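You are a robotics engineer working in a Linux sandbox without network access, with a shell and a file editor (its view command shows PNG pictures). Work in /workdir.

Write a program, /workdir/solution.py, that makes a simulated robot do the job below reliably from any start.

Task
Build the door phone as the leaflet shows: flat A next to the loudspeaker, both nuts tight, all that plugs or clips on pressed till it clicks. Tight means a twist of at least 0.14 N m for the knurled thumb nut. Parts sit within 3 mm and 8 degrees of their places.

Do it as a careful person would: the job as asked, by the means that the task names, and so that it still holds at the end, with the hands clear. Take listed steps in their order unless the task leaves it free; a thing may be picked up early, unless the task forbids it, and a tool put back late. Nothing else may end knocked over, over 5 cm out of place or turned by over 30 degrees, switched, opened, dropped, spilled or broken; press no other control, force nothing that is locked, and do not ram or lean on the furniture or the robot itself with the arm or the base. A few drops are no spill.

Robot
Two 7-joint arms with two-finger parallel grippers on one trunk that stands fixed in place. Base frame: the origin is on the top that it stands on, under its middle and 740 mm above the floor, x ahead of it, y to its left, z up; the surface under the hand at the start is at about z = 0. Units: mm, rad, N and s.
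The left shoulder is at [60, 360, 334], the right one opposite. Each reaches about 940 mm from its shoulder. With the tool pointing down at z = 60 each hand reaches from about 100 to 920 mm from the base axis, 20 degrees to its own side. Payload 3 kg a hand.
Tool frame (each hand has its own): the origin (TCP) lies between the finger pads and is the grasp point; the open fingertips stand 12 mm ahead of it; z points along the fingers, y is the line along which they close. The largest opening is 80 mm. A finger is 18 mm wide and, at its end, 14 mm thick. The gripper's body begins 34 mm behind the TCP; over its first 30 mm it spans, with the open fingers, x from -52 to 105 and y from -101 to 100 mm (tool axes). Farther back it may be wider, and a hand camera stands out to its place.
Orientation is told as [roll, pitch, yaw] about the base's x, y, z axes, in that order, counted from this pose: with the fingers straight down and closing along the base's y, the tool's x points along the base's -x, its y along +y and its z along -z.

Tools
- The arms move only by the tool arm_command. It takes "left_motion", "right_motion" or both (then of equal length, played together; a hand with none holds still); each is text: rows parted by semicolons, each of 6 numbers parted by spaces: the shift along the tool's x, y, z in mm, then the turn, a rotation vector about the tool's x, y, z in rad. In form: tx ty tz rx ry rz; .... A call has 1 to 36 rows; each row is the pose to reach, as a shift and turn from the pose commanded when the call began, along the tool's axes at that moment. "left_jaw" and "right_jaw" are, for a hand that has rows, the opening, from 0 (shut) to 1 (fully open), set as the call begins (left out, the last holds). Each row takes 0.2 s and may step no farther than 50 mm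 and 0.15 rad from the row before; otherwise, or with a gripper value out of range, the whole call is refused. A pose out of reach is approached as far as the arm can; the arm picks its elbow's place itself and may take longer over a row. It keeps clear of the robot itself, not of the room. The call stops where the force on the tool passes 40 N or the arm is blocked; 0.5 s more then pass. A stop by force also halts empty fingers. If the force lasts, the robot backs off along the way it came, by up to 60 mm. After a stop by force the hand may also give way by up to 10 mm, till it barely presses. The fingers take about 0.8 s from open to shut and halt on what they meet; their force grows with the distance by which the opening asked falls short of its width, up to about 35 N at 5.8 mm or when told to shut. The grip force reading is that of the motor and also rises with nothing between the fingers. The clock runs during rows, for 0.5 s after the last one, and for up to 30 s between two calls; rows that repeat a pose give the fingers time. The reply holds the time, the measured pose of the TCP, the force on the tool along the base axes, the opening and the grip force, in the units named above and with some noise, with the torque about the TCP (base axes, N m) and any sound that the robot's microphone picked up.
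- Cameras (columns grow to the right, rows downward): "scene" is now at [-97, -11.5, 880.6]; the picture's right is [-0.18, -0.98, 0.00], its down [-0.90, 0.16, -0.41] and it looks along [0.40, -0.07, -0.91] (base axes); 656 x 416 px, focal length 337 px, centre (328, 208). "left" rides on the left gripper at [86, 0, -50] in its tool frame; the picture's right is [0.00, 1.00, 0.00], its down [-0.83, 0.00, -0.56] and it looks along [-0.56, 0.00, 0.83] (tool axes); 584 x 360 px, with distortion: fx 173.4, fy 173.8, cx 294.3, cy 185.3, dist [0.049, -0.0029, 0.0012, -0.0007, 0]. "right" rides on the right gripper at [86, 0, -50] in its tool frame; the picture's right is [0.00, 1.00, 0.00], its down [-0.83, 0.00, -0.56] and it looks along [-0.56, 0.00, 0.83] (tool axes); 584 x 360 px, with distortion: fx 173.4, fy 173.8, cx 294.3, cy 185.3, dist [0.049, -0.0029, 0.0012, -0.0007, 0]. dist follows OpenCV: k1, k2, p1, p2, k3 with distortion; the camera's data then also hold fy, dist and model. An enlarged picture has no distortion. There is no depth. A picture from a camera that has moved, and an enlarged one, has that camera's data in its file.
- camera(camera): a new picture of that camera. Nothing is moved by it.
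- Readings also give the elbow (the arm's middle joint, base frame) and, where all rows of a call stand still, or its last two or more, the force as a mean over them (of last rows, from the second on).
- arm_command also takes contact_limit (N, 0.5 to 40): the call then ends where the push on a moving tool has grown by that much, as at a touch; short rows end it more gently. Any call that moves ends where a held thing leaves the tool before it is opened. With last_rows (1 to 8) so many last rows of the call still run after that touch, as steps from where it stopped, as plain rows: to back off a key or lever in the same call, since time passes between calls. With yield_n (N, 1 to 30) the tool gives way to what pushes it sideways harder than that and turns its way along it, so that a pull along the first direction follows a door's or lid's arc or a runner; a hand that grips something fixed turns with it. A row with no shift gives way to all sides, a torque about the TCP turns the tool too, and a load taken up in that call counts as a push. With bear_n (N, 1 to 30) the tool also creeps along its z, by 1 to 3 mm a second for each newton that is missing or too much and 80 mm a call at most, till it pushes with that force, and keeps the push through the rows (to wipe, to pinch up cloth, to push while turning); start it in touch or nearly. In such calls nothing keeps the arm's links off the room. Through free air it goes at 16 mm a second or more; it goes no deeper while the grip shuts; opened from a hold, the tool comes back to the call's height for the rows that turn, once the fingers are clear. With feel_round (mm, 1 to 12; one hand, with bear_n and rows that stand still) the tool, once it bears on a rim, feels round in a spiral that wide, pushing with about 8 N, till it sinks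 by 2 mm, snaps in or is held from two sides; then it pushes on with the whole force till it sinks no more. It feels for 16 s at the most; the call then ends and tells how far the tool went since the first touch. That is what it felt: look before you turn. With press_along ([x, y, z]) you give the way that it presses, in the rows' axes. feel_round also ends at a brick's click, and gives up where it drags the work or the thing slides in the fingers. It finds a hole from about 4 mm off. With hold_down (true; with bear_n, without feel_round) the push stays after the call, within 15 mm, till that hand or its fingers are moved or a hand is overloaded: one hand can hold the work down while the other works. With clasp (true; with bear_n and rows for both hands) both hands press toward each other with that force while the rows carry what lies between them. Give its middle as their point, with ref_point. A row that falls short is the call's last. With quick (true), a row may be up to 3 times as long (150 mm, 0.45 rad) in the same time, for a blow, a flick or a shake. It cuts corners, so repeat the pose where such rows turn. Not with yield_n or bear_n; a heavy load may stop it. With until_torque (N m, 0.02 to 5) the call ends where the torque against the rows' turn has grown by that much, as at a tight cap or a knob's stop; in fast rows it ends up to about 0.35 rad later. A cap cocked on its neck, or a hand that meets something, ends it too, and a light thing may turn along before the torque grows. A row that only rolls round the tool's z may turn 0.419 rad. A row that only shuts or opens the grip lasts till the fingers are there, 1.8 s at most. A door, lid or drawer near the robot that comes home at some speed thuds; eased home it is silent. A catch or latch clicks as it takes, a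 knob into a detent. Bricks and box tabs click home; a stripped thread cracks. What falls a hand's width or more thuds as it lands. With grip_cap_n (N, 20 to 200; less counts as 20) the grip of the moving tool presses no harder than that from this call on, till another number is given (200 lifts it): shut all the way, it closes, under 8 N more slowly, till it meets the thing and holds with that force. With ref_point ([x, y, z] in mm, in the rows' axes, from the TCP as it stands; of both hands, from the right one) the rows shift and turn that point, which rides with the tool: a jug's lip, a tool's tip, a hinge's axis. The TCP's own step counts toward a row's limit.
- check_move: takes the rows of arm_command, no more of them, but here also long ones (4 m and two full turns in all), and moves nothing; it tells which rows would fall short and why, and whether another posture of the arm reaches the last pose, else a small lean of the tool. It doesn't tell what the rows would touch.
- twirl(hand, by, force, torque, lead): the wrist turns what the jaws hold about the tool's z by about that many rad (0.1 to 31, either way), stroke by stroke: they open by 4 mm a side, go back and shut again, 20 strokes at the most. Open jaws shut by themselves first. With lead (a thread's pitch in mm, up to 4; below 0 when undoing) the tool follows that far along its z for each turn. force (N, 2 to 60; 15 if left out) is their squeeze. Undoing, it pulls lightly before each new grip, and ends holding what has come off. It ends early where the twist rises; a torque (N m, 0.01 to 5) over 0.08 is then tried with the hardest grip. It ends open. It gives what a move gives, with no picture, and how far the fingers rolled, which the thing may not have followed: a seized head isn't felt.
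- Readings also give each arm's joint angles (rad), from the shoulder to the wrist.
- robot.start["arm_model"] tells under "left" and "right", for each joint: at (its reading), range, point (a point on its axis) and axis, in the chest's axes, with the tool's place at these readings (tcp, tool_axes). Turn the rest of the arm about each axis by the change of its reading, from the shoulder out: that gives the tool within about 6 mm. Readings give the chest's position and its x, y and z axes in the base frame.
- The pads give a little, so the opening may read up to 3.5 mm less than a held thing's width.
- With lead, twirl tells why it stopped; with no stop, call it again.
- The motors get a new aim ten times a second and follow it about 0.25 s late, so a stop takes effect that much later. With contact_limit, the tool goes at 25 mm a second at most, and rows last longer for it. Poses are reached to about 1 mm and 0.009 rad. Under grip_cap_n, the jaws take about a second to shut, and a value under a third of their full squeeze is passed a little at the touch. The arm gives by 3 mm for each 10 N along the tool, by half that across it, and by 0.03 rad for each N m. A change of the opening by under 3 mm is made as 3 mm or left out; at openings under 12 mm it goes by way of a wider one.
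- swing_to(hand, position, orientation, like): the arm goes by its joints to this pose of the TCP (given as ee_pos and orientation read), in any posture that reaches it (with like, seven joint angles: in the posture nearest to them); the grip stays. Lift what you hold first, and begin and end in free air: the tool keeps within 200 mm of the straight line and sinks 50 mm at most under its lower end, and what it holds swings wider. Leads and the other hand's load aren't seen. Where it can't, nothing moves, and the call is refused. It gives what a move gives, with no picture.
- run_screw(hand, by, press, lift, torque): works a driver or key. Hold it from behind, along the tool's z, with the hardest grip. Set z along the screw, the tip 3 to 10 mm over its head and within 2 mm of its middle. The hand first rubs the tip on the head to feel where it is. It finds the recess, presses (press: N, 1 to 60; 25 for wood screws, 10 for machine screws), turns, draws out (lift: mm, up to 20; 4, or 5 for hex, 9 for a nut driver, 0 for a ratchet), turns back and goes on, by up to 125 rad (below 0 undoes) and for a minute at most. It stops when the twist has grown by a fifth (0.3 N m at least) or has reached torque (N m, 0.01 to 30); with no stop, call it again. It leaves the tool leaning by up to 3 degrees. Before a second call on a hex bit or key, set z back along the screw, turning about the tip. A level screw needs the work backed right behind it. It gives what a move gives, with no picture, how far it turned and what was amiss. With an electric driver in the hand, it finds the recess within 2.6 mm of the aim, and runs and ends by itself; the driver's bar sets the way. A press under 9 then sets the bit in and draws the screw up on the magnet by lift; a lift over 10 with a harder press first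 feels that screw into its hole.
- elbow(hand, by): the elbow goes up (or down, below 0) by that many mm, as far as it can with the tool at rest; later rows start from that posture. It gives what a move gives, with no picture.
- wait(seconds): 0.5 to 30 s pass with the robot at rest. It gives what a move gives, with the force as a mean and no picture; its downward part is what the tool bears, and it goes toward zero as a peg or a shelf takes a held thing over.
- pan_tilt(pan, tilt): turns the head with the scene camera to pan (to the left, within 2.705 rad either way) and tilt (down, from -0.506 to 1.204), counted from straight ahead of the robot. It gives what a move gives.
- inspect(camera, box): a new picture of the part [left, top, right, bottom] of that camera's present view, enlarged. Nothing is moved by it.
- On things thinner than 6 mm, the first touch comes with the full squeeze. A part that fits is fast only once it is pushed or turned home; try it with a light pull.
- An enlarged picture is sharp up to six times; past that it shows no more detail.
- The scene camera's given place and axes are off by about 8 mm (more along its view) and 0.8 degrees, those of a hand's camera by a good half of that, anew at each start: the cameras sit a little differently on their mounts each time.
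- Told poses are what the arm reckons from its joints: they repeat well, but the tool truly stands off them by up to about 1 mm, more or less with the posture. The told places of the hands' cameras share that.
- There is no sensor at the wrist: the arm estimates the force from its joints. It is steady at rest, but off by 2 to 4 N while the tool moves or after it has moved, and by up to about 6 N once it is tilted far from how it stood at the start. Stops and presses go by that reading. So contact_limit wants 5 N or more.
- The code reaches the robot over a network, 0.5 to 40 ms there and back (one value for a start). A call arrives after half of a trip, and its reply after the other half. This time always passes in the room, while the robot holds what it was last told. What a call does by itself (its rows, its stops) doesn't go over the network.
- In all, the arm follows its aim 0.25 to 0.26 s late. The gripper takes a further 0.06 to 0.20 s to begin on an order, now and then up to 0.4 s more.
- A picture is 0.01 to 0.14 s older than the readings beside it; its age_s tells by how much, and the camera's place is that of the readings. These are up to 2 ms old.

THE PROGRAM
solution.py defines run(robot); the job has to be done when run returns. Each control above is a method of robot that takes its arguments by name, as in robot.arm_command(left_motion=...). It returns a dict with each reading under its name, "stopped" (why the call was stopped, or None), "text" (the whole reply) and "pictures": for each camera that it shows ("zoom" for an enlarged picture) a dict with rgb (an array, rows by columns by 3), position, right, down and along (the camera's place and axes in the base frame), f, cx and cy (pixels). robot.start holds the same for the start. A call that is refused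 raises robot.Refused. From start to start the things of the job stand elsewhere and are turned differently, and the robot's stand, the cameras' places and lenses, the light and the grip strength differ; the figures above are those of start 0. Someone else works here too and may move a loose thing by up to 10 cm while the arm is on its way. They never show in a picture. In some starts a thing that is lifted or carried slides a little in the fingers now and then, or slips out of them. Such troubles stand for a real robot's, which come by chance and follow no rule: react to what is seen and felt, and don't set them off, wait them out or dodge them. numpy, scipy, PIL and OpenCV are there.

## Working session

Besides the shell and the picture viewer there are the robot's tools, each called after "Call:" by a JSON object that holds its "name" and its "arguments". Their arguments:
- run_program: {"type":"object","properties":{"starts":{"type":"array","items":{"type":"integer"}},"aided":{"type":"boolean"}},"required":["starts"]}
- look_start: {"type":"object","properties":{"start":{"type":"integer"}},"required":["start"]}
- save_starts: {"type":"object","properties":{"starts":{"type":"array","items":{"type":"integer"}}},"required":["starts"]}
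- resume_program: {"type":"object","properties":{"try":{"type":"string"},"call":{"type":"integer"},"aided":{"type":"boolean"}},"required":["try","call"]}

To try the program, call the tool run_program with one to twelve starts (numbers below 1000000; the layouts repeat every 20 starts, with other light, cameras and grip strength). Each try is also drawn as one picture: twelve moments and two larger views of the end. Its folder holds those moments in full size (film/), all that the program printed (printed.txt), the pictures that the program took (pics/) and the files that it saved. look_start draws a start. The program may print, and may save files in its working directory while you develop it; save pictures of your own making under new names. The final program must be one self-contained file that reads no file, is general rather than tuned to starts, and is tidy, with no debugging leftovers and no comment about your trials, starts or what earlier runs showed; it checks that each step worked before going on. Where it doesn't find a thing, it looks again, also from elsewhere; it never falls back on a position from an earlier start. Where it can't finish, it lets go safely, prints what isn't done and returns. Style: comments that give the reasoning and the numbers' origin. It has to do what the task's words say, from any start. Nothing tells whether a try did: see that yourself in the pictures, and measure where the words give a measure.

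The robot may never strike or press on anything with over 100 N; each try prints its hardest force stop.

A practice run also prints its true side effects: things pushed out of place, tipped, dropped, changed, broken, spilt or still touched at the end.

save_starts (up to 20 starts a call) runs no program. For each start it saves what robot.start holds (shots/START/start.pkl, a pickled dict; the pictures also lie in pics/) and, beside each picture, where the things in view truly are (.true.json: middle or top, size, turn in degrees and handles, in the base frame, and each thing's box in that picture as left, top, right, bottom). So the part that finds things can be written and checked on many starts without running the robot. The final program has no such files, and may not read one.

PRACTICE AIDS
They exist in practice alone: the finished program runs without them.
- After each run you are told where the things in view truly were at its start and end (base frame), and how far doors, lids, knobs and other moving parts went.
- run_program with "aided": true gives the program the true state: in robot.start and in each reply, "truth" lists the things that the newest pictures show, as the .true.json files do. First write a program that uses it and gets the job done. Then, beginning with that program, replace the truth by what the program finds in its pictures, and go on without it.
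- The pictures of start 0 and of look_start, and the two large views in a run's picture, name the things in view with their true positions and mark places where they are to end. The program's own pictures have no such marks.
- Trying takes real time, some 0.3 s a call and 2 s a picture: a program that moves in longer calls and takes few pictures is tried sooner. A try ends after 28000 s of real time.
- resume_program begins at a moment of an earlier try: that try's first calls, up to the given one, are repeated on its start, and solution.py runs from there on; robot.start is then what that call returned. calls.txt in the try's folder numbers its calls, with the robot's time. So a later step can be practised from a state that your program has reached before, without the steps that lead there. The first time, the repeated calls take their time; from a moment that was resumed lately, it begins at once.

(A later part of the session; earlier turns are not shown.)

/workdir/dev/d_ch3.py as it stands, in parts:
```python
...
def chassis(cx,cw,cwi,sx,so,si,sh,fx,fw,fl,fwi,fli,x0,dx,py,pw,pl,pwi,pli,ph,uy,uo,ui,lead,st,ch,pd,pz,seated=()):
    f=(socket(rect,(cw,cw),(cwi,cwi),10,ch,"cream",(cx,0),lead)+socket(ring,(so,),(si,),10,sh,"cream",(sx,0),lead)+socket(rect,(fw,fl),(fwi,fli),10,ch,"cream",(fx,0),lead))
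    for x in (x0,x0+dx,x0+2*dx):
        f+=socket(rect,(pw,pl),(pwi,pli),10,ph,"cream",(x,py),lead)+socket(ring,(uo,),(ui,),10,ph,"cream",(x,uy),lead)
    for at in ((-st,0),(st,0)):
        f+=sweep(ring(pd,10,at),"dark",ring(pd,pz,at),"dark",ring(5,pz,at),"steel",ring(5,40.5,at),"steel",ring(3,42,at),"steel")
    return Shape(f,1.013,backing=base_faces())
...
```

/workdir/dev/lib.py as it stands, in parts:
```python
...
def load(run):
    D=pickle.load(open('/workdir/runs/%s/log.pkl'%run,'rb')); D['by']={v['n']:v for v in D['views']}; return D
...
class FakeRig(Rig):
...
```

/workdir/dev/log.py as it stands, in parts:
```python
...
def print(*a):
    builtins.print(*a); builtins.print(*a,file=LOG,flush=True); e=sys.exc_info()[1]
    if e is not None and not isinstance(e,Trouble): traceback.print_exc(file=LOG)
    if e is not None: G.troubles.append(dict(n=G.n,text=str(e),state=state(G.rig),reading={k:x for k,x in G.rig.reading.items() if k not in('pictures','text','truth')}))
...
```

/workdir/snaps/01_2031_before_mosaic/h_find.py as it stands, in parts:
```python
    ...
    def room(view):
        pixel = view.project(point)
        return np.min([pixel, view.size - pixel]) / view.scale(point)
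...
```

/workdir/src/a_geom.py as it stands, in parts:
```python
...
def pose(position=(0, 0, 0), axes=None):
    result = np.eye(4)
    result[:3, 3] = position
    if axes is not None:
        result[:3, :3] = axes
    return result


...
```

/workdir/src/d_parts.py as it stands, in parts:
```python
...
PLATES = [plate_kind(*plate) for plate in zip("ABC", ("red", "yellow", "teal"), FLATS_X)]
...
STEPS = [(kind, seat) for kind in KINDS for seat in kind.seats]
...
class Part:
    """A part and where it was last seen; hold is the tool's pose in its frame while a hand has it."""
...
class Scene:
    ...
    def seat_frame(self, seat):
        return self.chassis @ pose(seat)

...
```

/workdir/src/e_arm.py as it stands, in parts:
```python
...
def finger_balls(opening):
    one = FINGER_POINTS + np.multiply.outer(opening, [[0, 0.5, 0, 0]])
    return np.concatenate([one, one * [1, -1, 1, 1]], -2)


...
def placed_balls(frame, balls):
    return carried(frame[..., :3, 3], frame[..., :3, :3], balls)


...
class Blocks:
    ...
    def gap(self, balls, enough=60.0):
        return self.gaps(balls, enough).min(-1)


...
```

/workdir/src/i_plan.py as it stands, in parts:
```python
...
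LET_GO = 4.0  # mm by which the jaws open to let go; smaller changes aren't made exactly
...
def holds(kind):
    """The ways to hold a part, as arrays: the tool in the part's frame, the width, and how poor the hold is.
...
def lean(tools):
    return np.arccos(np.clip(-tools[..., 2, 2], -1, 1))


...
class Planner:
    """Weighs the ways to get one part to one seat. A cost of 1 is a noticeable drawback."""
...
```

```bash
cd /workdir && cat src/l_job.py src/k_handle.py
```

```text
# ---------------------------------------------------------------------------
# The job
# ---------------------------------------------------------------------------

ATTEMPTS = 20  # for each step
MISHAPS = Trouble, ValueError, IndexError, cv2.error  # a picture with nothing to fit may end in one of the last three


def missing_kinds(rig):
    """One entry for each part whose whereabouts aren't known."""
    kinds = [kind for kind, _ in steps_left(rig.scene.seated)]
    for part in rig.scene.loose + [rig.held] * bool(rig.held):
        kinds.remove(part.kind)
    return kinds


def survey(scene, views, wanted, least=FAINT, anywhere=False):
    centre = place(scene.chassis, [0, 23, 0])
    scene.loose += search(scene, views, wanted, centre, (200, 580), scene.loose, scene.mistaken, least, anywhere)


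def get_ready(rig):
    """Find the bench, calibrate both hands' cameras and find the parts."""
    for more_tries in (True, True, False):
        try:
            clear_hands(rig)
            find_bench(rig)
            sightings, views, offset = [], [], next(rig.scene.standpoints)
            for hand in HANDS:
                calibrate(rig, hand, sightings)
                views.append(survey_view(rig, hand, offset))
                measure_leaflet(rig, hand)
            return survey(rig.scene, views, missing_kinds(rig))
        except MISHAPS as trouble:
            if not more_tries:
                raise
            print(f"Looking again: {trouble}.")


def look_round(rig, spot):
    """Search 130 mm round a place, if a camera can get over it."""
    scene = rig.scene
    with contextlib.suppress(Trouble):
        view = rig.view(watch(rig, spot, 300), spot, 140)
        scene.loose += search(scene, [view], missing_kinds(rig), spot, (130, 130), scene.loose, scene.mistaken)


def look_into_phone(rig):
    """Search the phone itself, from near, as much in it could pass for a part."""
    scene = rig.scene
    middle = place(scene.chassis, [0, 0, 25])
    with contextlib.suppress(Trouble):
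        hand = watch(rig, middle, 230)
        tiles = [rig.view(hand, place(scene.chassis, [x, 0, 25]), 65) for x in (-95, 0, 95)]
        view = mosaic(tiles, middle, (110, 210), 2.6)
        for kind, seat in steps_left(scene.seated):
            # A part may drop straight into its seat. Those on the cover show little that could pass for one.
            if kind in missing_kinds(rig) and (COVER, COVER.seats[0]) in scene.seated:
                part = fitted_in_phone(scene, kind, scene.seat_frame(seat), view)
                scene.loose += [part] if part.score > FAINT else []
        scene.loose += search(scene, [view], missing_kinds(rig), middle, (20, 145), scene.loose, scene.mistaken,
                              anywhere=True)


def hunt(rig, kind):
    """Look for a part: where it was lost, then all over the bench, in the phone and on the rest of the table."""
    scene = rig.scene
    last, scene.lost_at = scene.lost_at, None
    if last is not None:
        look_round(rig, scene.ground(last))
        if missing_kinds(rig) and scene.over_phone(last, 40):
            look_into_phone(rig)
    if scene.lying(kind):
        return
    offset = next(scene.standpoints)
    views = [survey_view(rig, hand, offset) for hand in HANDS]
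    # A doubtful match may be sitting on the part that is missing.
    scene.loose = [part for part in scene.loose if part.score > 0.5]
    survey(scene, views, missing_kinds(rig))
    if not scene.lying(kind):
        look_into_phone(rig)
    # What falls may bounce 200 mm and more: to between the arms' columns, or past the leaflet.
    outskirts = [np.array([50, y, 0]) for y in (120, -120, 200, -200)]
    outskirts += [place(scene.leaflet, [x, 130, 0]) for x in (-350, 350)]
    for spot in sorted(outskirts, key=lambda spot: 0 if last is None else np.linalg.norm(spot - last)):
        if not scene.lying(kind):
            look_round(rig, spot)
    if not scene.lying(kind):
        # Now the best match anywhere will do, as a close look comes next.
        survey(scene, views, [kind], POSSIBLE, anywhere=True)
    if not scene.lying(kind):
        raise Trouble(f"the {kind.name} can't be found")


def carry_on(rig, planner, only_to_move=False):
    """Do the next thing with the held part: seat it, else hand it over, else put it where it is easier to take."""
    part = rig.held
    ways = ((planner.seating, seat_part), (planner.handing, hand_over),
            (planner.setting_down, set_down), (planner.standing_up, set_down))
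    for plan, act in ways[2 * only_to_move:]:
        cost, target = plan(part.hand, part.hold, part.width)
        if cost < np.inf:
            with noting_failure(rig.scene, part.hand, target):
                return act(rig, planner, target)
    raise Trouble(f"there is no place to put the {part.kind.name}")


def build_in(rig, kind, seat):
    """One step of the leaflet, tried again from whatever state a mishap has left."""
    scene, troubles, moves, stale = rig.scene, 0, 0, 0
    for _ in range(4 * ATTEMPTS):
        stale += 1
        try:
            if rig.held:
                # A hold that leads nowhere is given up, and the part is taken anew.
                moves += 1
                carry_on(rig, Planner(rig, rig.held, seat), only_to_move=moves > 4 or rig.held.kind is not kind)
            elif stale > 12:
                # A step takes five turns at most if all goes well: things aren't as they are believed to be.
                scene.loose, scene.lost_at, stale = [], None, 0
            elif scene.lying(kind) and scene.lost_at is None:
                # The part that was handled last is the last in the list.
                moves, planner = 0, Planner(rig, scene.lying(kind)[-1], seat)
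                try:
                    take(rig, planner)
                except Cramped:
                    make_room(rig, planner)
            else:
                hunt(rig, kind)
        except MISHAPS as trouble:
            print(f"{kind.name}: {trouble}")
            troubles += 1
        # The cover has to wait for all that goes under it.
        if (kind, seat) in scene.seated or (kind is COVER and steps_left(scene.seated)[0] != (kind, seat)):
            return
        if troubles == ATTEMPTS:
            break
    raise Trouble(f"gave up on the {kind.name}")


def clear_hands(rig):
    if rig.held:
        carry_on(rig, Planner(rig, rig.held, rig.held.kind.seats[0]), only_to_move=True)
    for hand in sorted(HANDS, key=lambda hand: rig.tool(hand)[2, 3]):
        rig.park(hand)


def run(robot):
    rig = Rig(robot, Scene())
    try:
        get_ready(rig)
        # A step is taken again if its part has had to come out, or has been knocked out.
        for _ in range(2 * len(STEPS)):
            if steps_left(rig.scene.seated):
                build_in(rig, *steps_left(rig.scene.seated)[0])
    except MISHAPS as trouble:
        print(f"Stopped: {trouble}.")
    try:
        clear_hands(rig)
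    except MISHAPS as trouble:
        print(f"The hands aren't clear: {trouble}.")
    left = [kind.name for kind, _ in steps_left(rig.scene.seated)]
    print("Not built in: " + ", ".join(left) + "." if left else "The door phone is built.")


# ---------------------------------------------------------------------------
# Handling: taking, handing over, setting down and seating a part
# ---------------------------------------------------------------------------

LIGHT_PUSH, FIRM_PUSH = 12.0, 33.0  # N; push fits take up to 25 N, and the arm stops by itself at 40 N
NUT_SIZE, NUT_PITCH, NUT_RUN = 20.0, 1.0, 4.5  # mm; the thread takes this far above the cover
NUT_TWIST = 0.2  # N m; the 0.14 asked for, and what the wrist's estimate may be off by


@contextlib.contextmanager
def noting_failure(scene, hand, target):
    """Keeps in mind a pose at which something went wrong, so that the next plan differs."""
    try:
        yield
    except Trouble as trouble:
        if not isinstance(trouble, Slipped):
            scene.failed.append((hand, target))
        raise


def close_on(rig, part, pick):
    """From the standoff, feel the way to the part and grip it."""
    hand, target = pick.hand, part.frame @ pick.spin @ pick.tool
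    rig.move(hand, backed_off(target, STANDOFF - 5))
    free = rig.force(hand)
    if rig.feel(hand, target):
        rig.ease_off(hand, free, target[:3, 2], 0.6)
    if not differs(rig.tool(hand), target, 3, 0.05):
        rig.grip(hand, 0)
        # The pads give by a good millimetre.
        if abs(rig.opening(hand) + 1.2 - pick.width) < 2.5:
            found = inverse(part.frame @ pick.spin) @ rig.tool(hand)
            part.hand, part.width, part.hold = hand, pick.width, pose(found[:3, 3], pick.hold[:3, :3])
            rig.held = part
            return
        rig.grip(hand, pick.opening)
    rig.slide(hand, backed_off(rig.tool(hand), STANDOFF))
    raise Trouble(f"the {hand} hand didn't get hold of the {part.kind.name}")


def take(rig, planner, only_to_move=False):
    """Pick a part up. It is looked at from above and again just before the grip, as it may be moved at any time."""
    scene, part, pick, planned = rig.scene, planner.part, None, planner.part.frame
    if part.misses == 2 and scene.over_phone(part.middle):
        part.misses = 0
        raise Cramped(f"the {part.kind.name} is wedged in the phone")
    for looks in range(5):
        # Two plans that are about as good could take turns for ever, so in the end a part that lies still keeps its plan.
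        if looks < 2 or not pick or differs(planned, part.frame, 1, 0.06):
            pick = planner.pick(only_to_move)
        planned, close = part.frame, False
        if pick:
            hand, target = pick.hand, planned @ pick.spin @ pick.tool
            close = looks and not differs(rig.tool(hand), backed_off(target, HOVER), 80, 0.4)
            with noting_failure(scene, hand, target):
                if close:
                    rig.move(hand, backed_off(target, STANDOFF), opening=pick.opening)
                else:
                    rig.travel(hand, backed_off(target, HOVER))
        elif looks:
            raise Cramped(f"there is no way to take the {part.kind.name} where it lies")
        else:
            hand = watch(rig, part.middle, 190)
            target = rig.tool(hand)
        with noting_failure(scene, hand, target):
            # What is seen again and again but never felt is taken for a trick of the light.
            if part.misses == 3 or not look_at(rig, hand, part, afresh=not close):
                scene.mistaken.append(part)
                scene.lose(part)
                raise Trouble(f"the {part.kind.name} isn't where it seemed to be")
            if close and not differs(planned, part.frame, 2.5, 0.12):
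                part.misses += 1
                close_on(rig, part, pick)
                break
    else:
        raise Trouble(f"the {part.kind.name} looks different each time")
    scene.loose.remove(part)
    part.misses = 0
    # Straight up out of a nest first.
    rig.slide(hand, shifted(rig.tool(hand), (NEST_HEIGHT + 4) * EZ), 6)
    rig.slide(hand, backed_off(rig.tool(hand), STANDOFF))
    look_in_hand(rig)


def make_room(rig, planner):
    """For a part that the fingers can't get at: take a neighbour away, else shove the part itself."""
    scene, part = rig.scene, planner.part
    own = Blocks(placed_blocks(part.frame, part.kind.blocks))
    plates = [step for step in scene.seated if step[0] in PLATES]
    if plates and part.kind is PUSH and scene.over_phone(part.middle):
        # It has fallen in between the name plates, which only stand in their sockets.
        scene.mark_loose(*min(plates, key=lambda step: np.linalg.norm(place(scene.chassis, step[1]) - part.middle)))
    for other in sorted(scene.loose, key=lambda other: np.linalg.norm(other.middle - part.middle)):
        # An opened finger takes up about 25 mm.
        if other is not part and not other.made_way and own.gap(placed_balls(other.frame, outline(other.kind))) < 25:
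            other.made_way = True
            with contextlib.suppress(Cramped):
                return take(rig, Planner(rig, other, other.kind.seats[0]), only_to_move=True)
    cost, move = planner.shoving()
    if cost == np.inf:
        scene.mistaken.append(part)
        scene.lose(part)
        raise Trouble(f"the {part.kind.name} can't be shoved either")
    hand, tool, shift = move
    # Whatever comes of it, the same shove shouldn't be needed twice.
    scene.failed.append((hand, tool))
    rig.travel(hand, backed_off(tool, STANDOFF))
    rig.grip(hand, 0)
    free = rig.force(hand)
    if not rig.feel(hand, tool):
        if tool[2, 3] - FINGERTIP > place(part.frame, part.kind.shape.corners)[:, 2].max():
            rig.slide(hand, shifted(tool, shift - 3 * EZ), SLOW, bear_n=LIGHT_PUSH)
            rig.ease_off(hand, free, -EZ)
        else:
            rig.feel(hand, shifted(tool, shift), LIGHT_PUSH)
    part.frame = shifted(part.frame, (rig.tool(hand) - tool)[:3, 3] * [1, 1, 0])
    scene.lose(part)
    rig.slide(hand, backed_off(shifted(rig.tool(hand), -2 * unit(shift)), STANDOFF), 12)


def let_go(rig):
    part, rig.held = rig.held, None
    part.frame = rig.tool(part.hand) @ inverse(part.hold)
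    rig.scene.loose.append(part)
    rig.grip(part.hand, part.width + LET_GO)
    rig.slide(part.hand, backed_off(rig.tool(part.hand), STANDOFF), 12)


def set_down(rig, planner, target):
    hand = planner.part.hand
    rig.travel(hand, shifted(target, 35 * EZ))
    free = rig.force(hand)
    if rig.feel(hand, shifted(target, -1.5 * EZ)):
        rig.ease_off(hand, free, -EZ)
    let_go(rig)


def hand_over(rig, planner, giving):
    part, giver = rig.held, rig.held.hand
    rig.travel(giver, giving)
    look_in_hand(rig)
    cost, pick = planner.taking(giver, part.hold, part.width, rig.tool(giver))
    if cost == np.inf:
        raise Trouble(f"the other hand can't get at the {part.kind.name} as it is held")
    taker, shape = pick.hand, part.kind.shape
    rig.travel(taker, backed_off(part.frame @ pick.tool, HOVER), other=rig.joints(giver))
    look_in_hand(rig)
    rig.move(taker, backed_off(part.frame @ pick.tool, STANDOFF), opening=pick.opening)
    # The two arms disagree by up to 2 mm, so the taker goes by its own camera.
    view = rig.view(taker, part.middle, shape.radius + 14)
    view.explain(view.screens)
    starts = [part.frame, best_placings(shape, view, [part.frame], grid_shifts(4, 0.5, view.frame[:3, :3]), 1, 0.4)[0][1]]
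    fit = max((fit_edges(shape, start, view, leeway(start, np.eye(3), [1.0] * 3, [0.03] * 3)) for start in starts),
              key=lambda fit: fit.found)
    part.frame = fit.frame if fit.found > 0.4 else part.frame
    opening = part.width + 2 * LET_GO
    try:
        close_on(rig, part, pick)
    except Trouble:
        rig.slide(taker, backed_off(rig.tool(taker), STANDOFF))
        raise
    rig.grip(giver, opening)
    rig.move(giver, backed_off(rig.tool(giver), HOVER), 15)
    look_in_hand(rig)


def line_up(rig, planner, seated):
    """Bring the held part over its seat. Returns the tool's pose with the part at home, or None if that has to wait."""
    scene, part = rig.scene, rig.held
    hand, kind = part.hand, part.kind
    spin = inverse(scene.seat_frame(planner.seat)) @ seated

    def over(height):
        return shifted(scene.seat_frame(planner.seat) @ spin @ part.hold, height * EZ)

    # The cover would hide the whole chassis from the camera, so it waits beside it.
    aside = 100 * scene.chassis[:3, 1] * (kind is COVER)
    high = shifted(over(kind.entry + 30), aside)
    if differs(rig.tool(hand), high, 60, 0.3):
        rig.travel(hand, high)
    else:
        rig.move(hand, high)
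    look_in_hand(rig)
    # If an end of it hangs 6 mm lower than was thought, it has to be levelled and looked at again first.
    sags = differs(high, shifted(over(kind.entry + 30), aside), 20, 6 / kind.shape.radius)
    if sags or planner.seating(hand, part.hold, part.width, seated)[0] == np.inf:
        return None
    view = rig.view(hand, place(scene.chassis, [*planner.seat[:2], planner.seat[2] + 10]), 40 + kind.shape.radius / 2)
    view.screens.append((kind.shape, part.frame))
    measure_chassis(rig, view)
    if kind is COVER:
        check_seated(rig, hand, view)
    rig.move(hand, over(kind.entry + 30))
    if rig.feel(hand, over(kind.entry + 8)):
        raise Trouble(f"something is in the way of the {kind.name}")
    # Part and socket in one picture: what the camera and the arm are off by cancels out.
    view = rig.view(hand, place(rig.tool(hand) @ inverse(part.hold), [0, 0, 3]), kind.shape.radius + 22)
    measure_hold(rig, view)
    if kind is not COVER:
        measure_chassis(rig, view)
    return over(0)


def insert(rig, home):
    """Lower the held part into its seat with a light push; tells whether it went in."""
    hand, kind = rig.held.hand, rig.held.kind
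    free = rig.force(hand)

    def is_in(left=kind.catch):
        # Heights in the hand are good to about 1 mm. Sunk more than 4.5 mm aside, it is beside its socket.
        x, y, z = (rig.tool(hand) - home)[:3, 3]
        return z < left + 1.4 and np.hypot(x, y) < 4.5

    # The joints stick by up to 0.7 mm; each stage makes up for what the last one missed.
    for height in (kind.entry + 4, kind.entry + 1, -1.5):
        if rig.feel(hand, shifted(home, height * EZ)):
            break
    if not is_in():
        rig.press(hand, free, LIGHT_PUSH, home)
    # Feeling round helps on the socket's rim; higher up, something else is in the way.
    if not is_in() and is_in(kind.entry + 1.5):
        rig.ease_off(hand, free, -EZ)
        rig.rows(hand, np.zeros((4, 6)), bear_n=LIGHT_PUSH, feel_round=2.5, press_along=(-rig.tool(hand)[2, :3]).tolist())
    went_in = is_in()
    if went_in and kind is not NUT:
        rig.press(hand, free, FIRM_PUSH if kind.clicks else LIGHT_PUSH, home)
    rig.ease_off(hand, free, -EZ)
    return went_in


def press_home(rig, kind, seat):
    """Press on a part with the fingertips, if it slid in the grip before it clicked."""
    scene = rig.scene
    # The hood has no lid, so the fingers stand on its side walls. Else they line up with the phone, clear of the plates.
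    x, opening, yaw = (-7, 48, 0) if kind is HOOD else (0, 0, np.pi / 2)
    top = scene.seat_frame(seat) @ pose([x, 0, kind.shape.corners[:, 2].max() + FINGERTIP], DOWN)
    room = Blocks(scene.blocks())
    hand, home = min(itertools.product(HANDS, (yawed(top, yaw), yawed(top, yaw - np.pi))),
                     key=lambda option: rig.posture(*option, room)[0])
    rig.travel(hand, shifted(home, 30 * EZ))
    rig.grip(hand, opening)
    free = rig.force(hand)
    rig.feel(hand, shifted(home, -EZ))
    rig.press(hand, free, FIRM_PUSH, home)
    rig.ease_off(hand, free, -EZ)
    rig.slide(hand, shifted(home, STANDOFF * EZ))
    return hand


def tighten(rig, hand, seat):
    """Run down a nut that stands on its stud, and tighten it; tells whether it came up firm after its full run."""
    # The fingertips stay 2 mm above the lens, which stands 6 mm above the cover: they hold the nut's top 7 mm.
    lowest = place(rig.scene.seat_frame(seat), [0, 0, 8 + FINGERTIP])
    rig.grip(hand, NUT_SIZE + 2 * LET_GO)
    height, rolled, firm = NUT_RUN, 0, 0
    # The twist is only an estimate, so it has to rise twice running.
    for _ in range(7):
        rig.move(hand, pose(lowest + height * EZ, rig.tool(hand)[:3, :3]), 6)
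        angle = 3 if firm else 20
        # The hand follows the nut down as far as it may; a stroke's worth beyond that the arm gives.
        lead = float(np.clip(height / (angle / (2 * np.pi)), 0.1, NUT_PITCH))
        reply = rig.call("twirl", hand=hand, by=angle, force=30, torque=NUT_TWIST, lead=lead)
        run = reply["fingers rolled"]
        rolled, height = rolled + run, max(height - lead * run / (2 * np.pi), 0)
        firm = firm + 1 if "the twist" in reply["text"] else firm * bool(reply["stopped"])
        if run > np.pi:
            # Grips from all sides centre the hand on the nut; 2 mm beside a tight one, the jaws would jolt the arm.
            lowest[:2] = (lowest[:2] + rig.tool(hand)[:2, 3]) / 2
        if firm == 2 or rig.opening(hand) < NUT_SIZE - 4:
            break
    # Last, a turn with the hardest grip: the pads slip on the knurl at about 0.22 N m, which spares the thread.
    rig.move(hand, pose(lowest, rig.tool(hand)[:3, :3]), 6, opening=NUT_SIZE + 2 * LET_GO)
    rig.grip(hand, 0)
    rig.rows(hand, [[0, 0, 0, 0, 0, angle] for angle in (0.1, 0.2, 0.3, 0.4, 0.5, 0.5)])
    rig.grip(hand, NUT_SIZE + 2 * LET_GO)
    rig.slide(hand, backed_off(rig.tool(hand), STANDOFF), 12)
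    return firm == 2 and rolled > 2 * np.pi * NUT_RUN / NUT_PITCH


def unscrew(rig, hand, part, seat):
    """Take a nut off its stud again. It is never just pulled, as that would lift the whole phone."""
    rig.feel(hand, pose(place(rig.scene.seat_frame(seat), [0, 0, 10 + FINGERTIP]), rig.tool(hand)[:3, :3]))
    for _ in range(4):
        rig.call("twirl", hand=hand, by=-20, force=35, lead=-NUT_PITCH)
        # It ends open, unless it holds what has come off.
        if rig.opening(hand) < NUT_SIZE + 2:
            break
    if abs(rig.opening(hand) - NUT_SIZE) < 3:
        rig.scene.loose.remove(part)
        rig.held, part.hand, part.hold = part, hand, pose([0, 0, 7 + FINGERTIP], DOWN)
    else:
        rig.scene.lose(part)
    rig.slide(hand, backed_off(rig.tool(hand), STANDOFF), 6)
    if rig.held:
        look_in_hand(rig)


def seen_seated(scene, part, seat, view):
    """Does the picture show the part in its seat? Its frame is brought up to date."""
    home = spun_toward(part.kind, scene.seat_frame(seat), view.eye - part.middle)
    seen = fitted_in_phone(scene, part.kind, home, view)
    part.frame, part.score = seen.frame, seen.score
    return seen.score > 0.3 and not differs(home, seen.frame, 2.2, 0.09)


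def sits_right(rig, hand, part, seat):
    """Take a close look whether a part is in its seat."""
    scene, kind, before = rig.scene, part.kind, rig.scene.seated
    view = rig.view(hand, place(scene.seat_frame(seat), kind.shape.middle), min(kind.shape.radius + 28, 110))
    if rig.held:
        view.screens.append((rig.held.kind.shape, rig.held.frame))
    scene.seated += ((kind, seat),)
    with contextlib.suppress(Trouble):
        measure_chassis(rig, view)
    scene.seated = before
    return seen_seated(scene, part, seat, view)


def check_seated(rig, hand, view):
    """Before the cover hides them: a part that has been knocked out of its seat counts as loose again."""
    scene = rig.scene
    for kind, seat in scene.seated:
        points = place(scene.seat_frame(seat), kind.shape.points)
        # It takes about a sixth of a part's edges to judge it by.
        if (view.inside(view.project(points)) & view.clear(points)).mean() > 0.15:
            part = scene.mark_loose(kind, seat)
            if not seen_seated(scene, part, seat, view) and not sits_right(rig, hand, part, seat):
                raise Trouble(f"the {kind.name} has come out of its seat")
            scene.mark_seated(part, seat)


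def seat_part(rig, planner, target):
    """Put the held part in its seat, make it fast and check it. It stays in the hand if it has to be taken otherwise."""
    scene, part, seat = rig.scene, rig.held, planner.seat
    hand, kind = part.hand, part.kind
    home = line_up(rig, planner, target @ inverse(part.hold))
    if home is None:
        return
    clicks = rig.clicks
    if not insert(rig, home):
        rig.slide(hand, shifted(home, (kind.entry + 20) * EZ), 12)
        look_in_hand(rig)
        raise Trouble(f"the {kind.name} didn't go in")
    if kind is NUT:
        rig.held, part.frame = None, scene.seat_frame(seat)
        scene.loose.append(part)
        fast = tighten(rig, hand, seat)
    else:
        let_go(rig)
        for _ in range(2):
            if kind.clicks and rig.clicks <= clicks:
                hand = press_home(rig, kind, seat)
        fast = rig.clicks > clicks
    # What has clicked or come up firm can only be in its place, whatever a picture seems to show.
    if not sits_right(rig, hand, part, seat) and not fast:
        if kind is NUT:
            unscrew(rig, hand, part, seat)
        raise Trouble(f"the {kind.name} doesn't sit right")
    if kind.clicks and not fast:
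        raise Trouble(f"the {kind.name} didn't click")
    scene.mark_seated(part, seat)
```

```bash
cd /workdir && cat src/d_parts.py && cat dev/t54.py && cat dev/lib.py
```

```text
# ---------------------------------------------------------------------------
# The parts: their bulk, where they can be gripped, and where they belong
# ---------------------------------------------------------------------------


def block(size, low, high, at=(0, 0)):
    """A box, or with one size a cylinder, as (frame, size, is round)."""
    return pose([*at, (low + high) / 2]), (size[0], size[-1], high - low), len(size) == 1


def placed_blocks(frame, blocks):
    return [(frame @ own, size, is_round) for own, size, is_round in blocks]


@dataclass(eq=False)
class Kind:
    """One kind of part.

    grips: (block, axis) for each pair of faces that the jaws can take.
    rests: the part's directions that point up when it lies still on a level top, the usual one first.
    seats: where its foot ends up, in the chassis' frame.
    entry: how far it goes in from the first possible touch.
    catch: from how far above its seat a light push no longer takes it down.
    symmetry: how often it looks the same in a full turn; 0 if it is round.
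    """

    name: str
    shape: Shape
    blocks: list
    grips: list
    rests: list
    seats: list
    entry: float
    catch: float = 0.0
    symmetry: int = 1
    clicks: bool = False
    paint: str = "dark"


def round_kind(name, faces, diameter, height, seats, entry, rests=(EZ, -EZ), shank=0, **more):
    whole = block((diameter,), 0, height)
    return Kind(name, Shape(faces, 0.7), [whole], [(block((diameter,), shank, height), 1), (whole, 2)],
                rests, seats, entry, symmetry=0, **more)


def plate_kind(letter, colour, x):
    body, whole = block((14, 26), 7, 25), block((14, 26), 0, 25)
    return Kind(f"name plate {letter}", Shape(plate_faces(colour), 0.7), [whole],
                [(body, 1), (body, 0), (block((11, 23), 0, 25), 2)], (EZ, EX, EY, -EZ), [(x, PLATE_Y, 11)], 7,
                symmetry=2, paint=colour)


CAMERA_BODY, LENS, FOB_BODY = block((30, 30), 5, 17), block((14,), 17, 29), block((28, 40), 5, 19)
HOOD_WALLS = [block((3, 65), 0, 52, (-31, 0))] + [
    block((length, 3), 0, height, (length / 2 - 32.5, y)) for y in (-31, 31) for length, height in ((45, 52), (65, 42))]

CAMERA = Kind("camera module", Shape(camera_faces(), 0.7), [block((30, 30), 0, 17), LENS],
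              [(CAMERA_BODY, 1), (CAMERA_BODY, 0), (LENS, 1)], (EZ,), [(CAMERA_X, 0, 11)], 5, 3, clicks=True,
              paint="green")
SPEAKER = round_kind("loudspeaker", speaker_faces(), 36, 15, [(SPEAKER_X, 0, 10)], 5)
FOB = Kind("fob reader", Shape(fob_faces(), 0.7), [block((28, 40), 0, 19)],
           [(FOB_BODY, 1), (FOB_BODY, 0), (block((18, 26), 0, 19), 2)], (EZ, -EZ, EX, -EX), [(FOB_X, 0, 11)], 5,
           2, clicks=True, paint="blue")
PLATES = [plate_kind(*plate) for plate in zip("ABC", ("red", "yellow", "teal"), FLATS_X)]
# The push beside the fob reader goes in first, while the fingers still have room on its other side.
PUSH = round_kind("bell push", push_faces(), 13, 26, [(x, PUSH_Y, 11) for x in FLATS_X[::-1]], 7, rests=(EX, -EZ),
                  shank=7, catch=1.5, clicks=True, paint="chrome")
# The cover is taken at its middle, as the pads can't keep it level from elsewhere; on its side, by the upper wall.
COVER = Kind("cover", Shape(cover_faces()), [block((276, 58), 0, 30)],
             [(block((14, 58), 0, 30), 1)] + [(block((44, 8), 0, 30, (0, y)), 2) for y in (-25, 25)],
             (EZ, -EZ, EY, -EY), [(0, 0, 4)], 20, paint="steel")
NUT = round_kind("thumb nut", nut_faces(), 20, 15, [(x, 0, 34) for x in (-STUD_X, STUD_X)], 8, (EZ, EX, -EZ),
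                 catch=5)
BEZEL = round_kind("lens bezel", bezel_faces(), 26, 12, [(CAMERA_X, 0, 34)], 6, catch=3, clicks=True)
# The hood is taken over its centre of mass; pressed nearer its closed end, it tips instead of clicking.
HOOD = Kind("rain hood", Shape(hood_faces()), HOOD_WALLS,
            [(block((22, 65), 0, 52, (-11, 0)), 1), (block((3, 20), 0, 52, (-31, 0)), 0)], (EZ, EX, EY, -EY),
            [(-109, 0, 4)], 30, 25, clicks=True)

# In the order of the leaflet's steps.
KINDS = [CAMERA, SPEAKER, FOB, *PLATES, PUSH, COVER, NUT, BEZEL, HOOD]
STEPS = [(kind, seat) for kind in KINDS for seat in kind.seats]

FIXTURE = Shape(base_faces() + socket_faces() + nest_faces(), 2)
NEST_SHAPES = {at: Shape(socket(rect, outer, hole, 0, NEST_HEIGHT, "dark", at), 2) for outer, hole, at in NESTS}
LEAFLET = Shape(leaflet_faces(), 2)
CAPTION = Shape([(rect(144, 7, DECAL, (0, -70.5)), "white")], 2)  # the line of print on the board
# Board, nests and chassis in the chassis' frame; then the heap of cloth and the post beyond the board's TOP end.
BENCH = ([block(BOARD_SIZE, -BOARD_TOP, 0, BOARD_MIDDLE), block(CRADLE, 0, 5), block((270, 52), 0, 10),
          block((27, 27), 0, 16, (CAMERA_X, 0)), block((43.4,), 0, 15, (SPEAKER_X, 0)),
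          block((25, 33), 0, 16, (FOB_X, 0))]
         + [block(outer, 0, NEST_HEIGHT, at) for outer, _, at in NESTS]
         + [block((16, 46), 0, 18, (x, 0)) for x in FLATS_X]
         + [block((size,), 0, top, (x, 0)) for x in (-STUD_X, STUD_X) for size, top in ((9, 31), (5, 42))]
         + [block((230,), -BOARD_TOP, 70, (-489, 121)), block((170,), 0, 135, (-489, 121)),
            block((200, 320), 0, 900, (-700, 290))])
# The table is 1200 x 800 mm, with the chassis in its middle. Round it stand a cabinet, a wall, a machine and a desk.
FURNITURE = [block((600, 2000), 0, 350, (-960, 0)), block((600, 2000), 0, 2000, (-1060, 0)),
             block((3000, 600), 0, 2000, (0, 730)), block((600, 600), 0, 150, (920, 400))]
TABLE = block((4000, 4000), -100, 0)
LEAFLET_BLOCKS = placed_blocks(LEAFLET_SHEET, [block(LEAFLET_SIZE, -150, 0, (0, 155))])


def steps_left(seated):
    return [step for step in STEPS if step not in seated]


@functools.lru_cache(maxsize=2)
def assembly(seated):
    """The chassis with these parts built in.

    The base's edges don't count, as it is dark on dark. Nor do those of the small parts, which have
    play, except when the cover is next: then they hide the sockets, and the cover has to pass over them.
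    """
    faces, backing = socket_faces(), base_faces()
    cover_is_next = steps_left(seated)[:1] == [(COVER, COVER.seats[0])]
    for kind, seat in seated:
        counted = faces if kind is COVER or cover_is_next else backing
        counted.extend((corners + seat, colour) for corners, colour in kind.shape.faces)
    return Shape(faces, backing=backing)


@dataclass(eq=False)
class Part:
    """A part and where it was last seen; hold is the tool's pose in its frame while a hand has it."""

    kind: Kind
    frame: np.ndarray
    score: float = 0.0
    hand: str = None
    hold: np.ndarray = None
    width: float = 0.0
    misses: int = 0  # grips that came to nothing
    made_way: bool = False  # it has been moved for the sake of another part

    @property
    def middle(self):
        return place(self.frame, self.kind.shape.middle)


class Scene:
    """Where everything is believed to be."""

    def __init__(self):
        self.chassis = self.leaflet = None
        self.loose = []  # parts that lie about
        self.seated = ()  # (kind, seat) of the parts that are built in
        self.lost_at = None  # where a part was last before it went missing
        self.failed = []  # (hand, tool pose) of the picks that came to nothing
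        self.mistaken = []  # parts that weren't there when a hand came for them
        self.standpoints = itertools.cycle(((0, 0), (-70, 60), (60, -60)))  # so that each survey sees it differently

    def lying(self, kind):
        return [part for part in self.loose if part.kind is kind]

    def lose(self, part):
        self.loose = [other for other in self.loose if other is not part]
        self.lost_at = part.middle

    def mark_seated(self, part, seat):
        self.loose.remove(part)
        self.seated += ((part.kind, seat),)

    def mark_loose(self, kind, seat):
        self.seated = tuple(step for step in self.seated if step != (kind, seat))
        self.loose.append(Part(kind, self.seat_frame(seat)))
        return self.loose[-1]

    @property
    def covered(self):
        return (COVER, COVER.seats[0]) in self.seated

    def seat_frame(self, seat):
        return self.chassis @ pose(seat)

    def items(self, without=None):
        """(kind, frame) of all parts that aren't in a hand."""
        return ([(kind, self.seat_frame(seat)) for kind, seat in self.seated]
                + [(part.kind, part.frame) for part in self.loose if part is not without])

    def blocks(self, without=None):
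        blocks = [TABLE]
        if self.chassis is not None:
            blocks += placed_blocks(self.chassis, BENCH + FURNITURE)
        if self.leaflet is not None:
            blocks += placed_blocks(self.leaflet, LEAFLET_BLOCKS)
        for kind, frame in self.items(without):
            blocks += placed_blocks(frame, kind.blocks)
        return blocks

    def level(self, points, margin=0.0):
        """Height of the table, or of the board for places within that margin of it."""
        local = place(inverse(self.chassis), points)[..., :2] - BOARD_MIDDLE
        return BOARD_TOP * (np.abs(local) < np.divide(BOARD_SIZE, 2) + margin).all(-1)

    def nests_under(self, point):
        local = place(inverse(self.chassis), point)[:2]
        return [(shape, self.chassis) for at, shape in NEST_SHAPES.items() if np.linalg.norm(local - at) < 8]

    def neighbours(self, part):
        """(shape, frame) of what stands near enough to hide some of a part."""
        phone = [(assembly(self.seated), self.chassis)] if self.over_phone(part.middle, 60) else []
        return phone * (part.kind is not COVER) + [
            (other.kind.shape, other.frame) for other in self.loose
            if other is not part and np.linalg.norm(other.middle - part.middle) < 60 + other.kind.shape.radius]

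    def over_phone(self, point, margin=0):
        return (np.abs(place(inverse(self.chassis), point)[:2]) - margin < (142, 30)).all()

    def ground(self, point):
        """The place under a point where a thing would lie; on the phone that is the sockets or the cover."""
        return np.r_[point[:2], self.level(point) + (34 if self.covered else 15) * self.over_phone(point)]
from lib import *
for run,n,mid,yaw,up in (('045_start127',633,[438,95,24],-86,None),('045_start129',493,[433,86,24],-89,None),('045_start133',456,[177,-19,21],-80,[.11,-.02,-.99]),('045_start134',555,[441,79,26],-72,None),('045_start127',633,[438,95,38],-86,'side'),('045_start127',633,[438,95,38],94,'side')):
    D=load(run); v=D['by'][n]; rig=FakeRig(v['state'],v['reading']); rig.robot=None
    try: rig.start=D['start']
    except Exception: pass
    A=YAW(yaw)@turn(EX*np.pi)
    if up=='side': A=YAW(yaw)@turn(EX*np.pi/2)
    elif up: A=shortest_turn(-EZ,unit(np.array(up)))@A
    F=pose(np.array(mid)-A@COVER.shape.middle,A); part=Part(COVER,F,.7); rig.scene.loose=[p for p in rig.scene.loose if p.kind is not COVER]+[part]
    t=time.time(); pl=Planner(rig,part,COVER.seats[0]); pk=pl.pick(); print(run,up,'%.0fs'%(time.time()-t),flush=True)
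    if pk is None: print('  NONE'); continue
    T=F@pk.tool; print('  ',pk.hand,'hold',pk.hold[:3,3].round(),'z',pk.hold[:3,2].round(2),'y',pk.hold[:3,1].round(2),'w',pk.width,'tool',T[:3,3].round(),'lean %d'%np.degrees(lean(T)))
    for name in ('seating','handing','setting_down'):
        t=time.time(); c,g=getattr(pl,name)(pk.hand,pk.hold,pk.width); print('   ',name,'%.1f'%c,None if g is None else (g[:3,3].round(),g[:3,2].round(2)),'%.0fs'%(time.time()-t))
        if name=='handing' and g is not None:
            c,p2=pl.taking(pk.hand,pk.hold,pk.width,g); print('      taker %.1f'%c,p2.hand,p2.hold[:3,3].round(),p2.hold[:3,2].round(2),p2.hold[:3,1].round(2),p2.width)
import sys,pickle,glob,time; sys.path.insert(0,'/workdir/dev')
import build
exec(build.source(),globals())
def told(p):
    U,_,V=np.linalg.svd(np.c_[p['right'],p['down'],p['along']]); return pose(p['position'],U@V)
def tool_of(r,h): return pose(r[h+'_ee_pos'],Rotation.from_euler('xyz',r[h+'_orientation']).as_matrix()@DOWN)
def draw(view,items,s=2,g=1.4):
    im=cv2.resize(np.clip(255*(view.rgb[...,::-1]/255)**(1/g),0,255).astype(np.uint8),None,fx=s,fy=s,interpolation=cv2.INTER_CUBIC)
    for shape,frame in items:
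        i=shape.visible_edges(place(inverse(frame),view.eye)); P=place(frame,shape.points[i]); P=P[view.clear(P)]
        for u,v in (view.project(P)+.5)*s-.5: cv2.circle(im,(int(u*16),int(v*16)),8,(255,0,255),-1,cv2.LINE_AA,4)
    return im
def sheet(ims,cols,w=584,out='/workdir/v/a.png',rot=True):
    ims=[cv2.resize(i[::-1,::-1] if rot else i,(w,int(w*i.shape[0]/i.shape[1]) if i.shape[0]==i.shape[1] else int(w*360/584)),interpolation=cv2.INTER_AREA) for i in ims]
    while len(ims)%cols: ims.append(ims[0]*0)
    cv2.imwrite(out,np.vstack([np.hstack(ims[k:k+cols]) for k in range(0,len(ims),cols)]))
YAW=lambda d: turn(EZ*np.radians(d))
SURVEYS={int(f.split('start')[1].split('/')[0]):f for f in glob.glob('/workdir/runs/00[78]_start*/survey.pkl')}
np.set_printoptions(precision=2,suppress=True,linewidth=170)
def load(run):
    D=pickle.load(open('/workdir/runs/%s/log.pkl'%run,'rb')); D['by']={v['n']:v for v in D['views']}; return D
def view_of(v):
    P=dict(v['picture']); P['rgb']=cv2.imdecode(P['rgb'],1); w=View(P,v['frame']); r=v['reading']
    if v['camera'] in HANDS:
        w.rgb*=v['state'].get('gains',{}).get(v['camera'],v.get('gain',1))
        t=tool_of(r,v['camera']); w.screens=[(finger_shape(r[h+'_gripper_width']),tool_of(r,h)) for h in HANDS if np.linalg.norm(tool_of(r,h)[:3,3]-t[:3,3])<150]
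    return w
def part_of(p): return None if p is None else Part(**dict(p,kind=KINDS[p['kind']]))
def scene_of(d):
    s=Scene(); s.chassis,s.leaflet,s.loose,s.seated=d['chassis'],d['leaflet'],[part_of(p) for p in d['loose']],tuple((KINDS[k],x) for k,x in d['seated']); s.failed=[f for f in d['failed'] if len(f)==2]; return s
class FakeRig(Rig):
    def __init__(self,d,reading):
        self.scene=scene_of(d); self.reading=reading; self.held=part_of(d['held']); self.corrections=d['corr']
```

```bash
cd /workdir/dev && grep -n "def finger_balls" -A22 ../src/e_arm.py; grep -n "def finger_blocks" -A12 ../src/*.py; grep -n "FLATS_X =\|PLATE_Y\|PUSH_Y\|SPEAKER_X" ../src/c_shapes.py | head; cat > /tmp/t60.py <<'EOF'
from lib import *
D=load('048_start133')
ns=sorted(D['by']); v=D['by'][ns[-1]]
rig=FakeRig(v['state'],v['reading']); sc=rig.scene
print([k.name for k,_ in sc.seated])
full=tuple(STEPS[:9])
for kind in PLATES:
    sc.seated=tuple(s for s in full if s[0] is not kind); sc.loose=[]; sc.failed=[]
    part=Part(kind,sc.chassis@pose([0,100,0])); pl=Planner(rig,part,kind.seats[0])
    tools,widths,costs=holds(kind)
    st=np.flatnonzero(lean(tools)<0.6)
    T=sc.seat_frame(kind.seats[0])@tools[st]
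    g=np.minimum(*[pl.room.gap(placed_balls(T,finger_balls(widths[st]+o)),5) for o in (0,LET_GO)])
    for k in np.argsort(-g)[:6]: print(kind.name,'gap %.2f'%g[k],'w',widths[st[k]],tools[st[k]][:3,3].round(1),'lean %.2f'%lean(tools[st[k]]),'cost %.1f'%costs[st[k]])
    for w in (14,26):
        m=widths[st]==w; print('  best for',w,g[m].max())
EOF
OPENBLAS_NUM_THREADS=1 PYTHONPATH=. python3 /tmp/t60.py
```

```text
100:def finger_balls(opening):
101-    one = FINGER_POINTS + np.multiply.outer(opening, [[0, 0.5, 0, 0]])
102-    return np.concatenate([one, one * [1, -1, 1, 1]], -2)
103-
104-
105-def finger_blocks(opening):
106-    return [block((2 * half, outer - inner), low, high, (0, side * (opening + inner + outer) / 2))
107-            for side in (-1, 1) for low, high, inner, outer, half in ((-6, 12, 0, 15, 9), (-34, -6, 4, 26, 10))]
108-
109-
110-def finger_shape(opening):
111-    faces = []
112-    for side in (-1, 1):
113-        items = ["dark"]
114-        for z, inner, outer, half in FINGER[::-1]:
115-            items += [rect(2 * half, outer - inner, z, (0, side * (opening + inner + outer) / 2)), "dark"]
116-        faces += sweep(*items)
117-    return Shape(faces, spacing=50)
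118-
119-
120-def placed_balls(frame, balls):
121-    return carried(frame[..., :3, 3], frame[..., :3, :3], balls)
122-
../src/e_arm.py:105:def finger_blocks(opening):
../src/e_arm.py-106-    return [block((2 * half, outer - inner), low, high, (0, side * (opening + inner + outer) / 2))
../src/e_arm.py-107-            for side in (-1, 1) for low, high, inner, outer, half in ((-6, 12, 0, 15, 9), (-34, -6, 4, 26, 10))]
../src/e_arm.py-108-
../src/e_arm.py-109-
../src/e_arm.py-110-def finger_shape(opening):
../src/e_arm.py-111-    faces = []
../src/e_arm.py-112-    for side in (-1, 1):
../src/e_arm.py-113-        items = ["dark"]
../src/e_arm.py-114-        for z, inner, outer, half in FINGER[::-1]:
../src/e_arm.py-115-            items += [rect(2 * half, outer - inner, z, (0, side * (opening + inner + outer) / 2)), "dark"]
../src/e_arm.py-116-        faces += sweep(*items)
../src/e_arm.py-117-    return Shape(faces, spacing=50)
9:CAMERA_X, SPEAKER_X, FLATS_X, FOB_X, STUD_X = -90, -48, (-8, 24, 56), 92, 122
10:PLATE_Y, PUSH_Y = 9, -15.5
32:             + socket(ring, (43.2,), (37,), 10, 15, "cream", (SPEAKER_X, 0), 1)
35:        faces += socket(rect, (16, 28), (11.6, 23.7), 10, 18, "cream", (x, PLATE_Y), 1)
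36:        faces += socket(ring, (14.2,), (8.6,), 10, 18, "cream", (x, PUSH_Y), 1)
73:        holes += [rect(16, 28, 0, (x, PLATE_Y)), ring(15, 0, (x, PUSH_Y))]Traceback (most recent call last):
  File "/tmp/t60.py", line 1, in <module>
    from lib import *
  File "/workdir/dev/lib.py", line 3, in <module>
    exec(build.source(),globals())
    ~~~~^^^^^^^^^^^^^^^^^^^^^^^^^^
  File "<string>", line 15, in <module>
ModuleNotFoundError: No module named 'cv2'
```

```bash
cd /workdir/dev && cp /tmp/t60.py t60.py && OPENBLAS_NUM_THREADS=1 python3 t60.py; sed -n 60,99p ../src/e_arm.py
```

```text
['name plate B', 'name plate C', 'bell push', 'bell push', 'bell push', 'camera module', 'loudspeaker', 'fob reader']
name plate A gap 1.87 w 14.0 [ 0.  15.2 30.3] lean 0.52 cost 1.9
name plate A gap 1.87 w 14.0 [ 0.  15.2 30.3] lean 0.52 cost 1.9
name plate A gap 1.87 w 14.0 [ 0.  10.  33.3] lean 0.52 cost 1.7
name plate A gap 1.87 w 14.0 [ 0.  10.  33.3] lean 0.52 cost 1.7
name plate A gap 1.87 w 14.0 [  0.  -10.   33.3] lean 0.52 cost 1.7
name plate A gap 1.87 w 14.0 [  0.  -10.   33.3] lean 0.52 cost 1.7
  best for 14 1.872753620147705
  best for 26 -3.98205828666687
name plate B gap 1.87 w 14.0 [ 0.  15.2 30.3] lean 0.52 cost 1.9
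name plate B gap 1.87 w 14.0 [ 0.  10.  33.3] lean 0.52 cost 1.7
name plate B gap 1.87 w 14.0 [  0.  -10.   33.3] lean 0.52 cost 1.7
name plate B gap 1.87 w 14.0 [  0.  -10.   33.3] lean 0.52 cost 1.7
name plate B gap 1.87 w 14.0 [ 0.  10.  33.3] lean 0.52 cost 1.7
name plate B gap 1.87 w 14.0 [ 0.  15.2 30.3] lean 0.52 cost 1.9
  best for 14 1.8727493286132812
  best for 26 -3.9820611476898193
name plate C gap 1.33 w 14.0 [ 0.   3.4 34.3] lean 0.26 cost 2.1
name plate C gap 1.33 w 14.0 [ 0.   3.4 34.3] lean 0.26 cost 2.1
name plate C gap 1.33 w 14.0 [ 0.  -3.4 34.3] lean 0.26 cost 2.1
name plate C gap 1.33 w 14.0 [ 0.  -3.4 34.3] lean 0.26 cost 2.1
name plate C gap 1.00 w 14.0 [ 0.  -1.7 33.9] lean 0.26 cost 1.7
name plate C gap 1.00 w 14.0 [ 0.  -1.7 33.9] lean 0.26 cost 1.7
  best for 14 1.3310604095458984
  best for 26 -3.982058525085449
            q6 = wrapped(side * swing - np.arctan2(in_wrist[:, 0], in_wrist[:, 2]) - 1.3) + 1.3
            bent = np.einsum("nij,nj->ni", about(1, q6), in_wrist)
            q5 = wrapped(np.arctan2(0, in_forearm[:, 0]) - np.arctan2(bent[:, 1], bent[:, 0]))
            top = wrist @ about(1, -q6) @ about(2, -q5) @ about(1, -q4)
            for lean in (1, -1):
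                found.append(np.c_[np.arctan2(lean * top[:, 1, 2], lean * top[:, 0, 2]),
                                   lean * np.arccos(np.clip(top[:, 2, 2], -1, 1)),
                                   np.arctan2(lean * top[:, 2, 1], -lean * top[:, 2, 0]),
                                   q4, q5, q6, -HANDS[hand] * q7])
        joints = mirrored(hand, np.vstack(found))
        return joints[((joints >= EASY_LOWEST) & (joints <= EASY_HIGHEST)).all(1)]


def beads(start, end, count, radius):
    """A row of balls, as (x, y, z, radius)."""
    return np.c_[np.linspace(start, end, count), np.full(count, radius)]


def carried(origins, axes, balls):
    """Balls given in a link's frame, for many placings of that link."""
    centres = origins[..., None, :] + balls[..., :3] @ np.swapaxes(axes, -1, -2)
    return np.concatenate([centres, np.broadcast_to(balls[..., 3:], centres.shape[:-1] + (1,))], -1)


# The gripper's body, the block on its back and its camera, as the other hand's camera shows them.
GRIPPER_BODY = np.vstack([beads([x, -91, z], [x, 91, z], 11, 12) for x in (-11, 11) for z in (-46, -85)]
                         + [beads([-40, y, -58], [-40, y, -74], 2, 14) for y in (-6, 6)]
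                         + [beads([88, 0, -67], [88, 0, -67], 1, 21), beads([40, 0, -90], [65, 0, -78], 2, 10)])
FINGER_BEADS = beads([0, -55, 0], [0, 55, 0], 5, 14)  # wherever the fingertips may be

# A finger from its tip back to the body, as (z, inner face, outer face, half width); y counts from the pad.
FINGER = ((12, 0, 14, 9), (6, 0, 15, 9), (0, 0, 15, 9), (-6, 0, 15, 9), (-12, 9, 19, 10), (-22, 14, 26, 10),
          (-34, 12, 26, 10))
# Points 3 mm apart on the finger's end, and round each section farther back.
FINGER_POINTS = np.array([[x * half, inner + y * (outer - inner), z, 0] for z, inner, outer, half in FINGER
                          for x in np.linspace(-1, 1, 7 if z == FINGERTIP else 4)
                          for y in np.linspace(0, 1, 6 if z == FINGERTIP else 4)
                          if z == FINGERTIP or abs(x) == 1 or y in (0, 1)])
```

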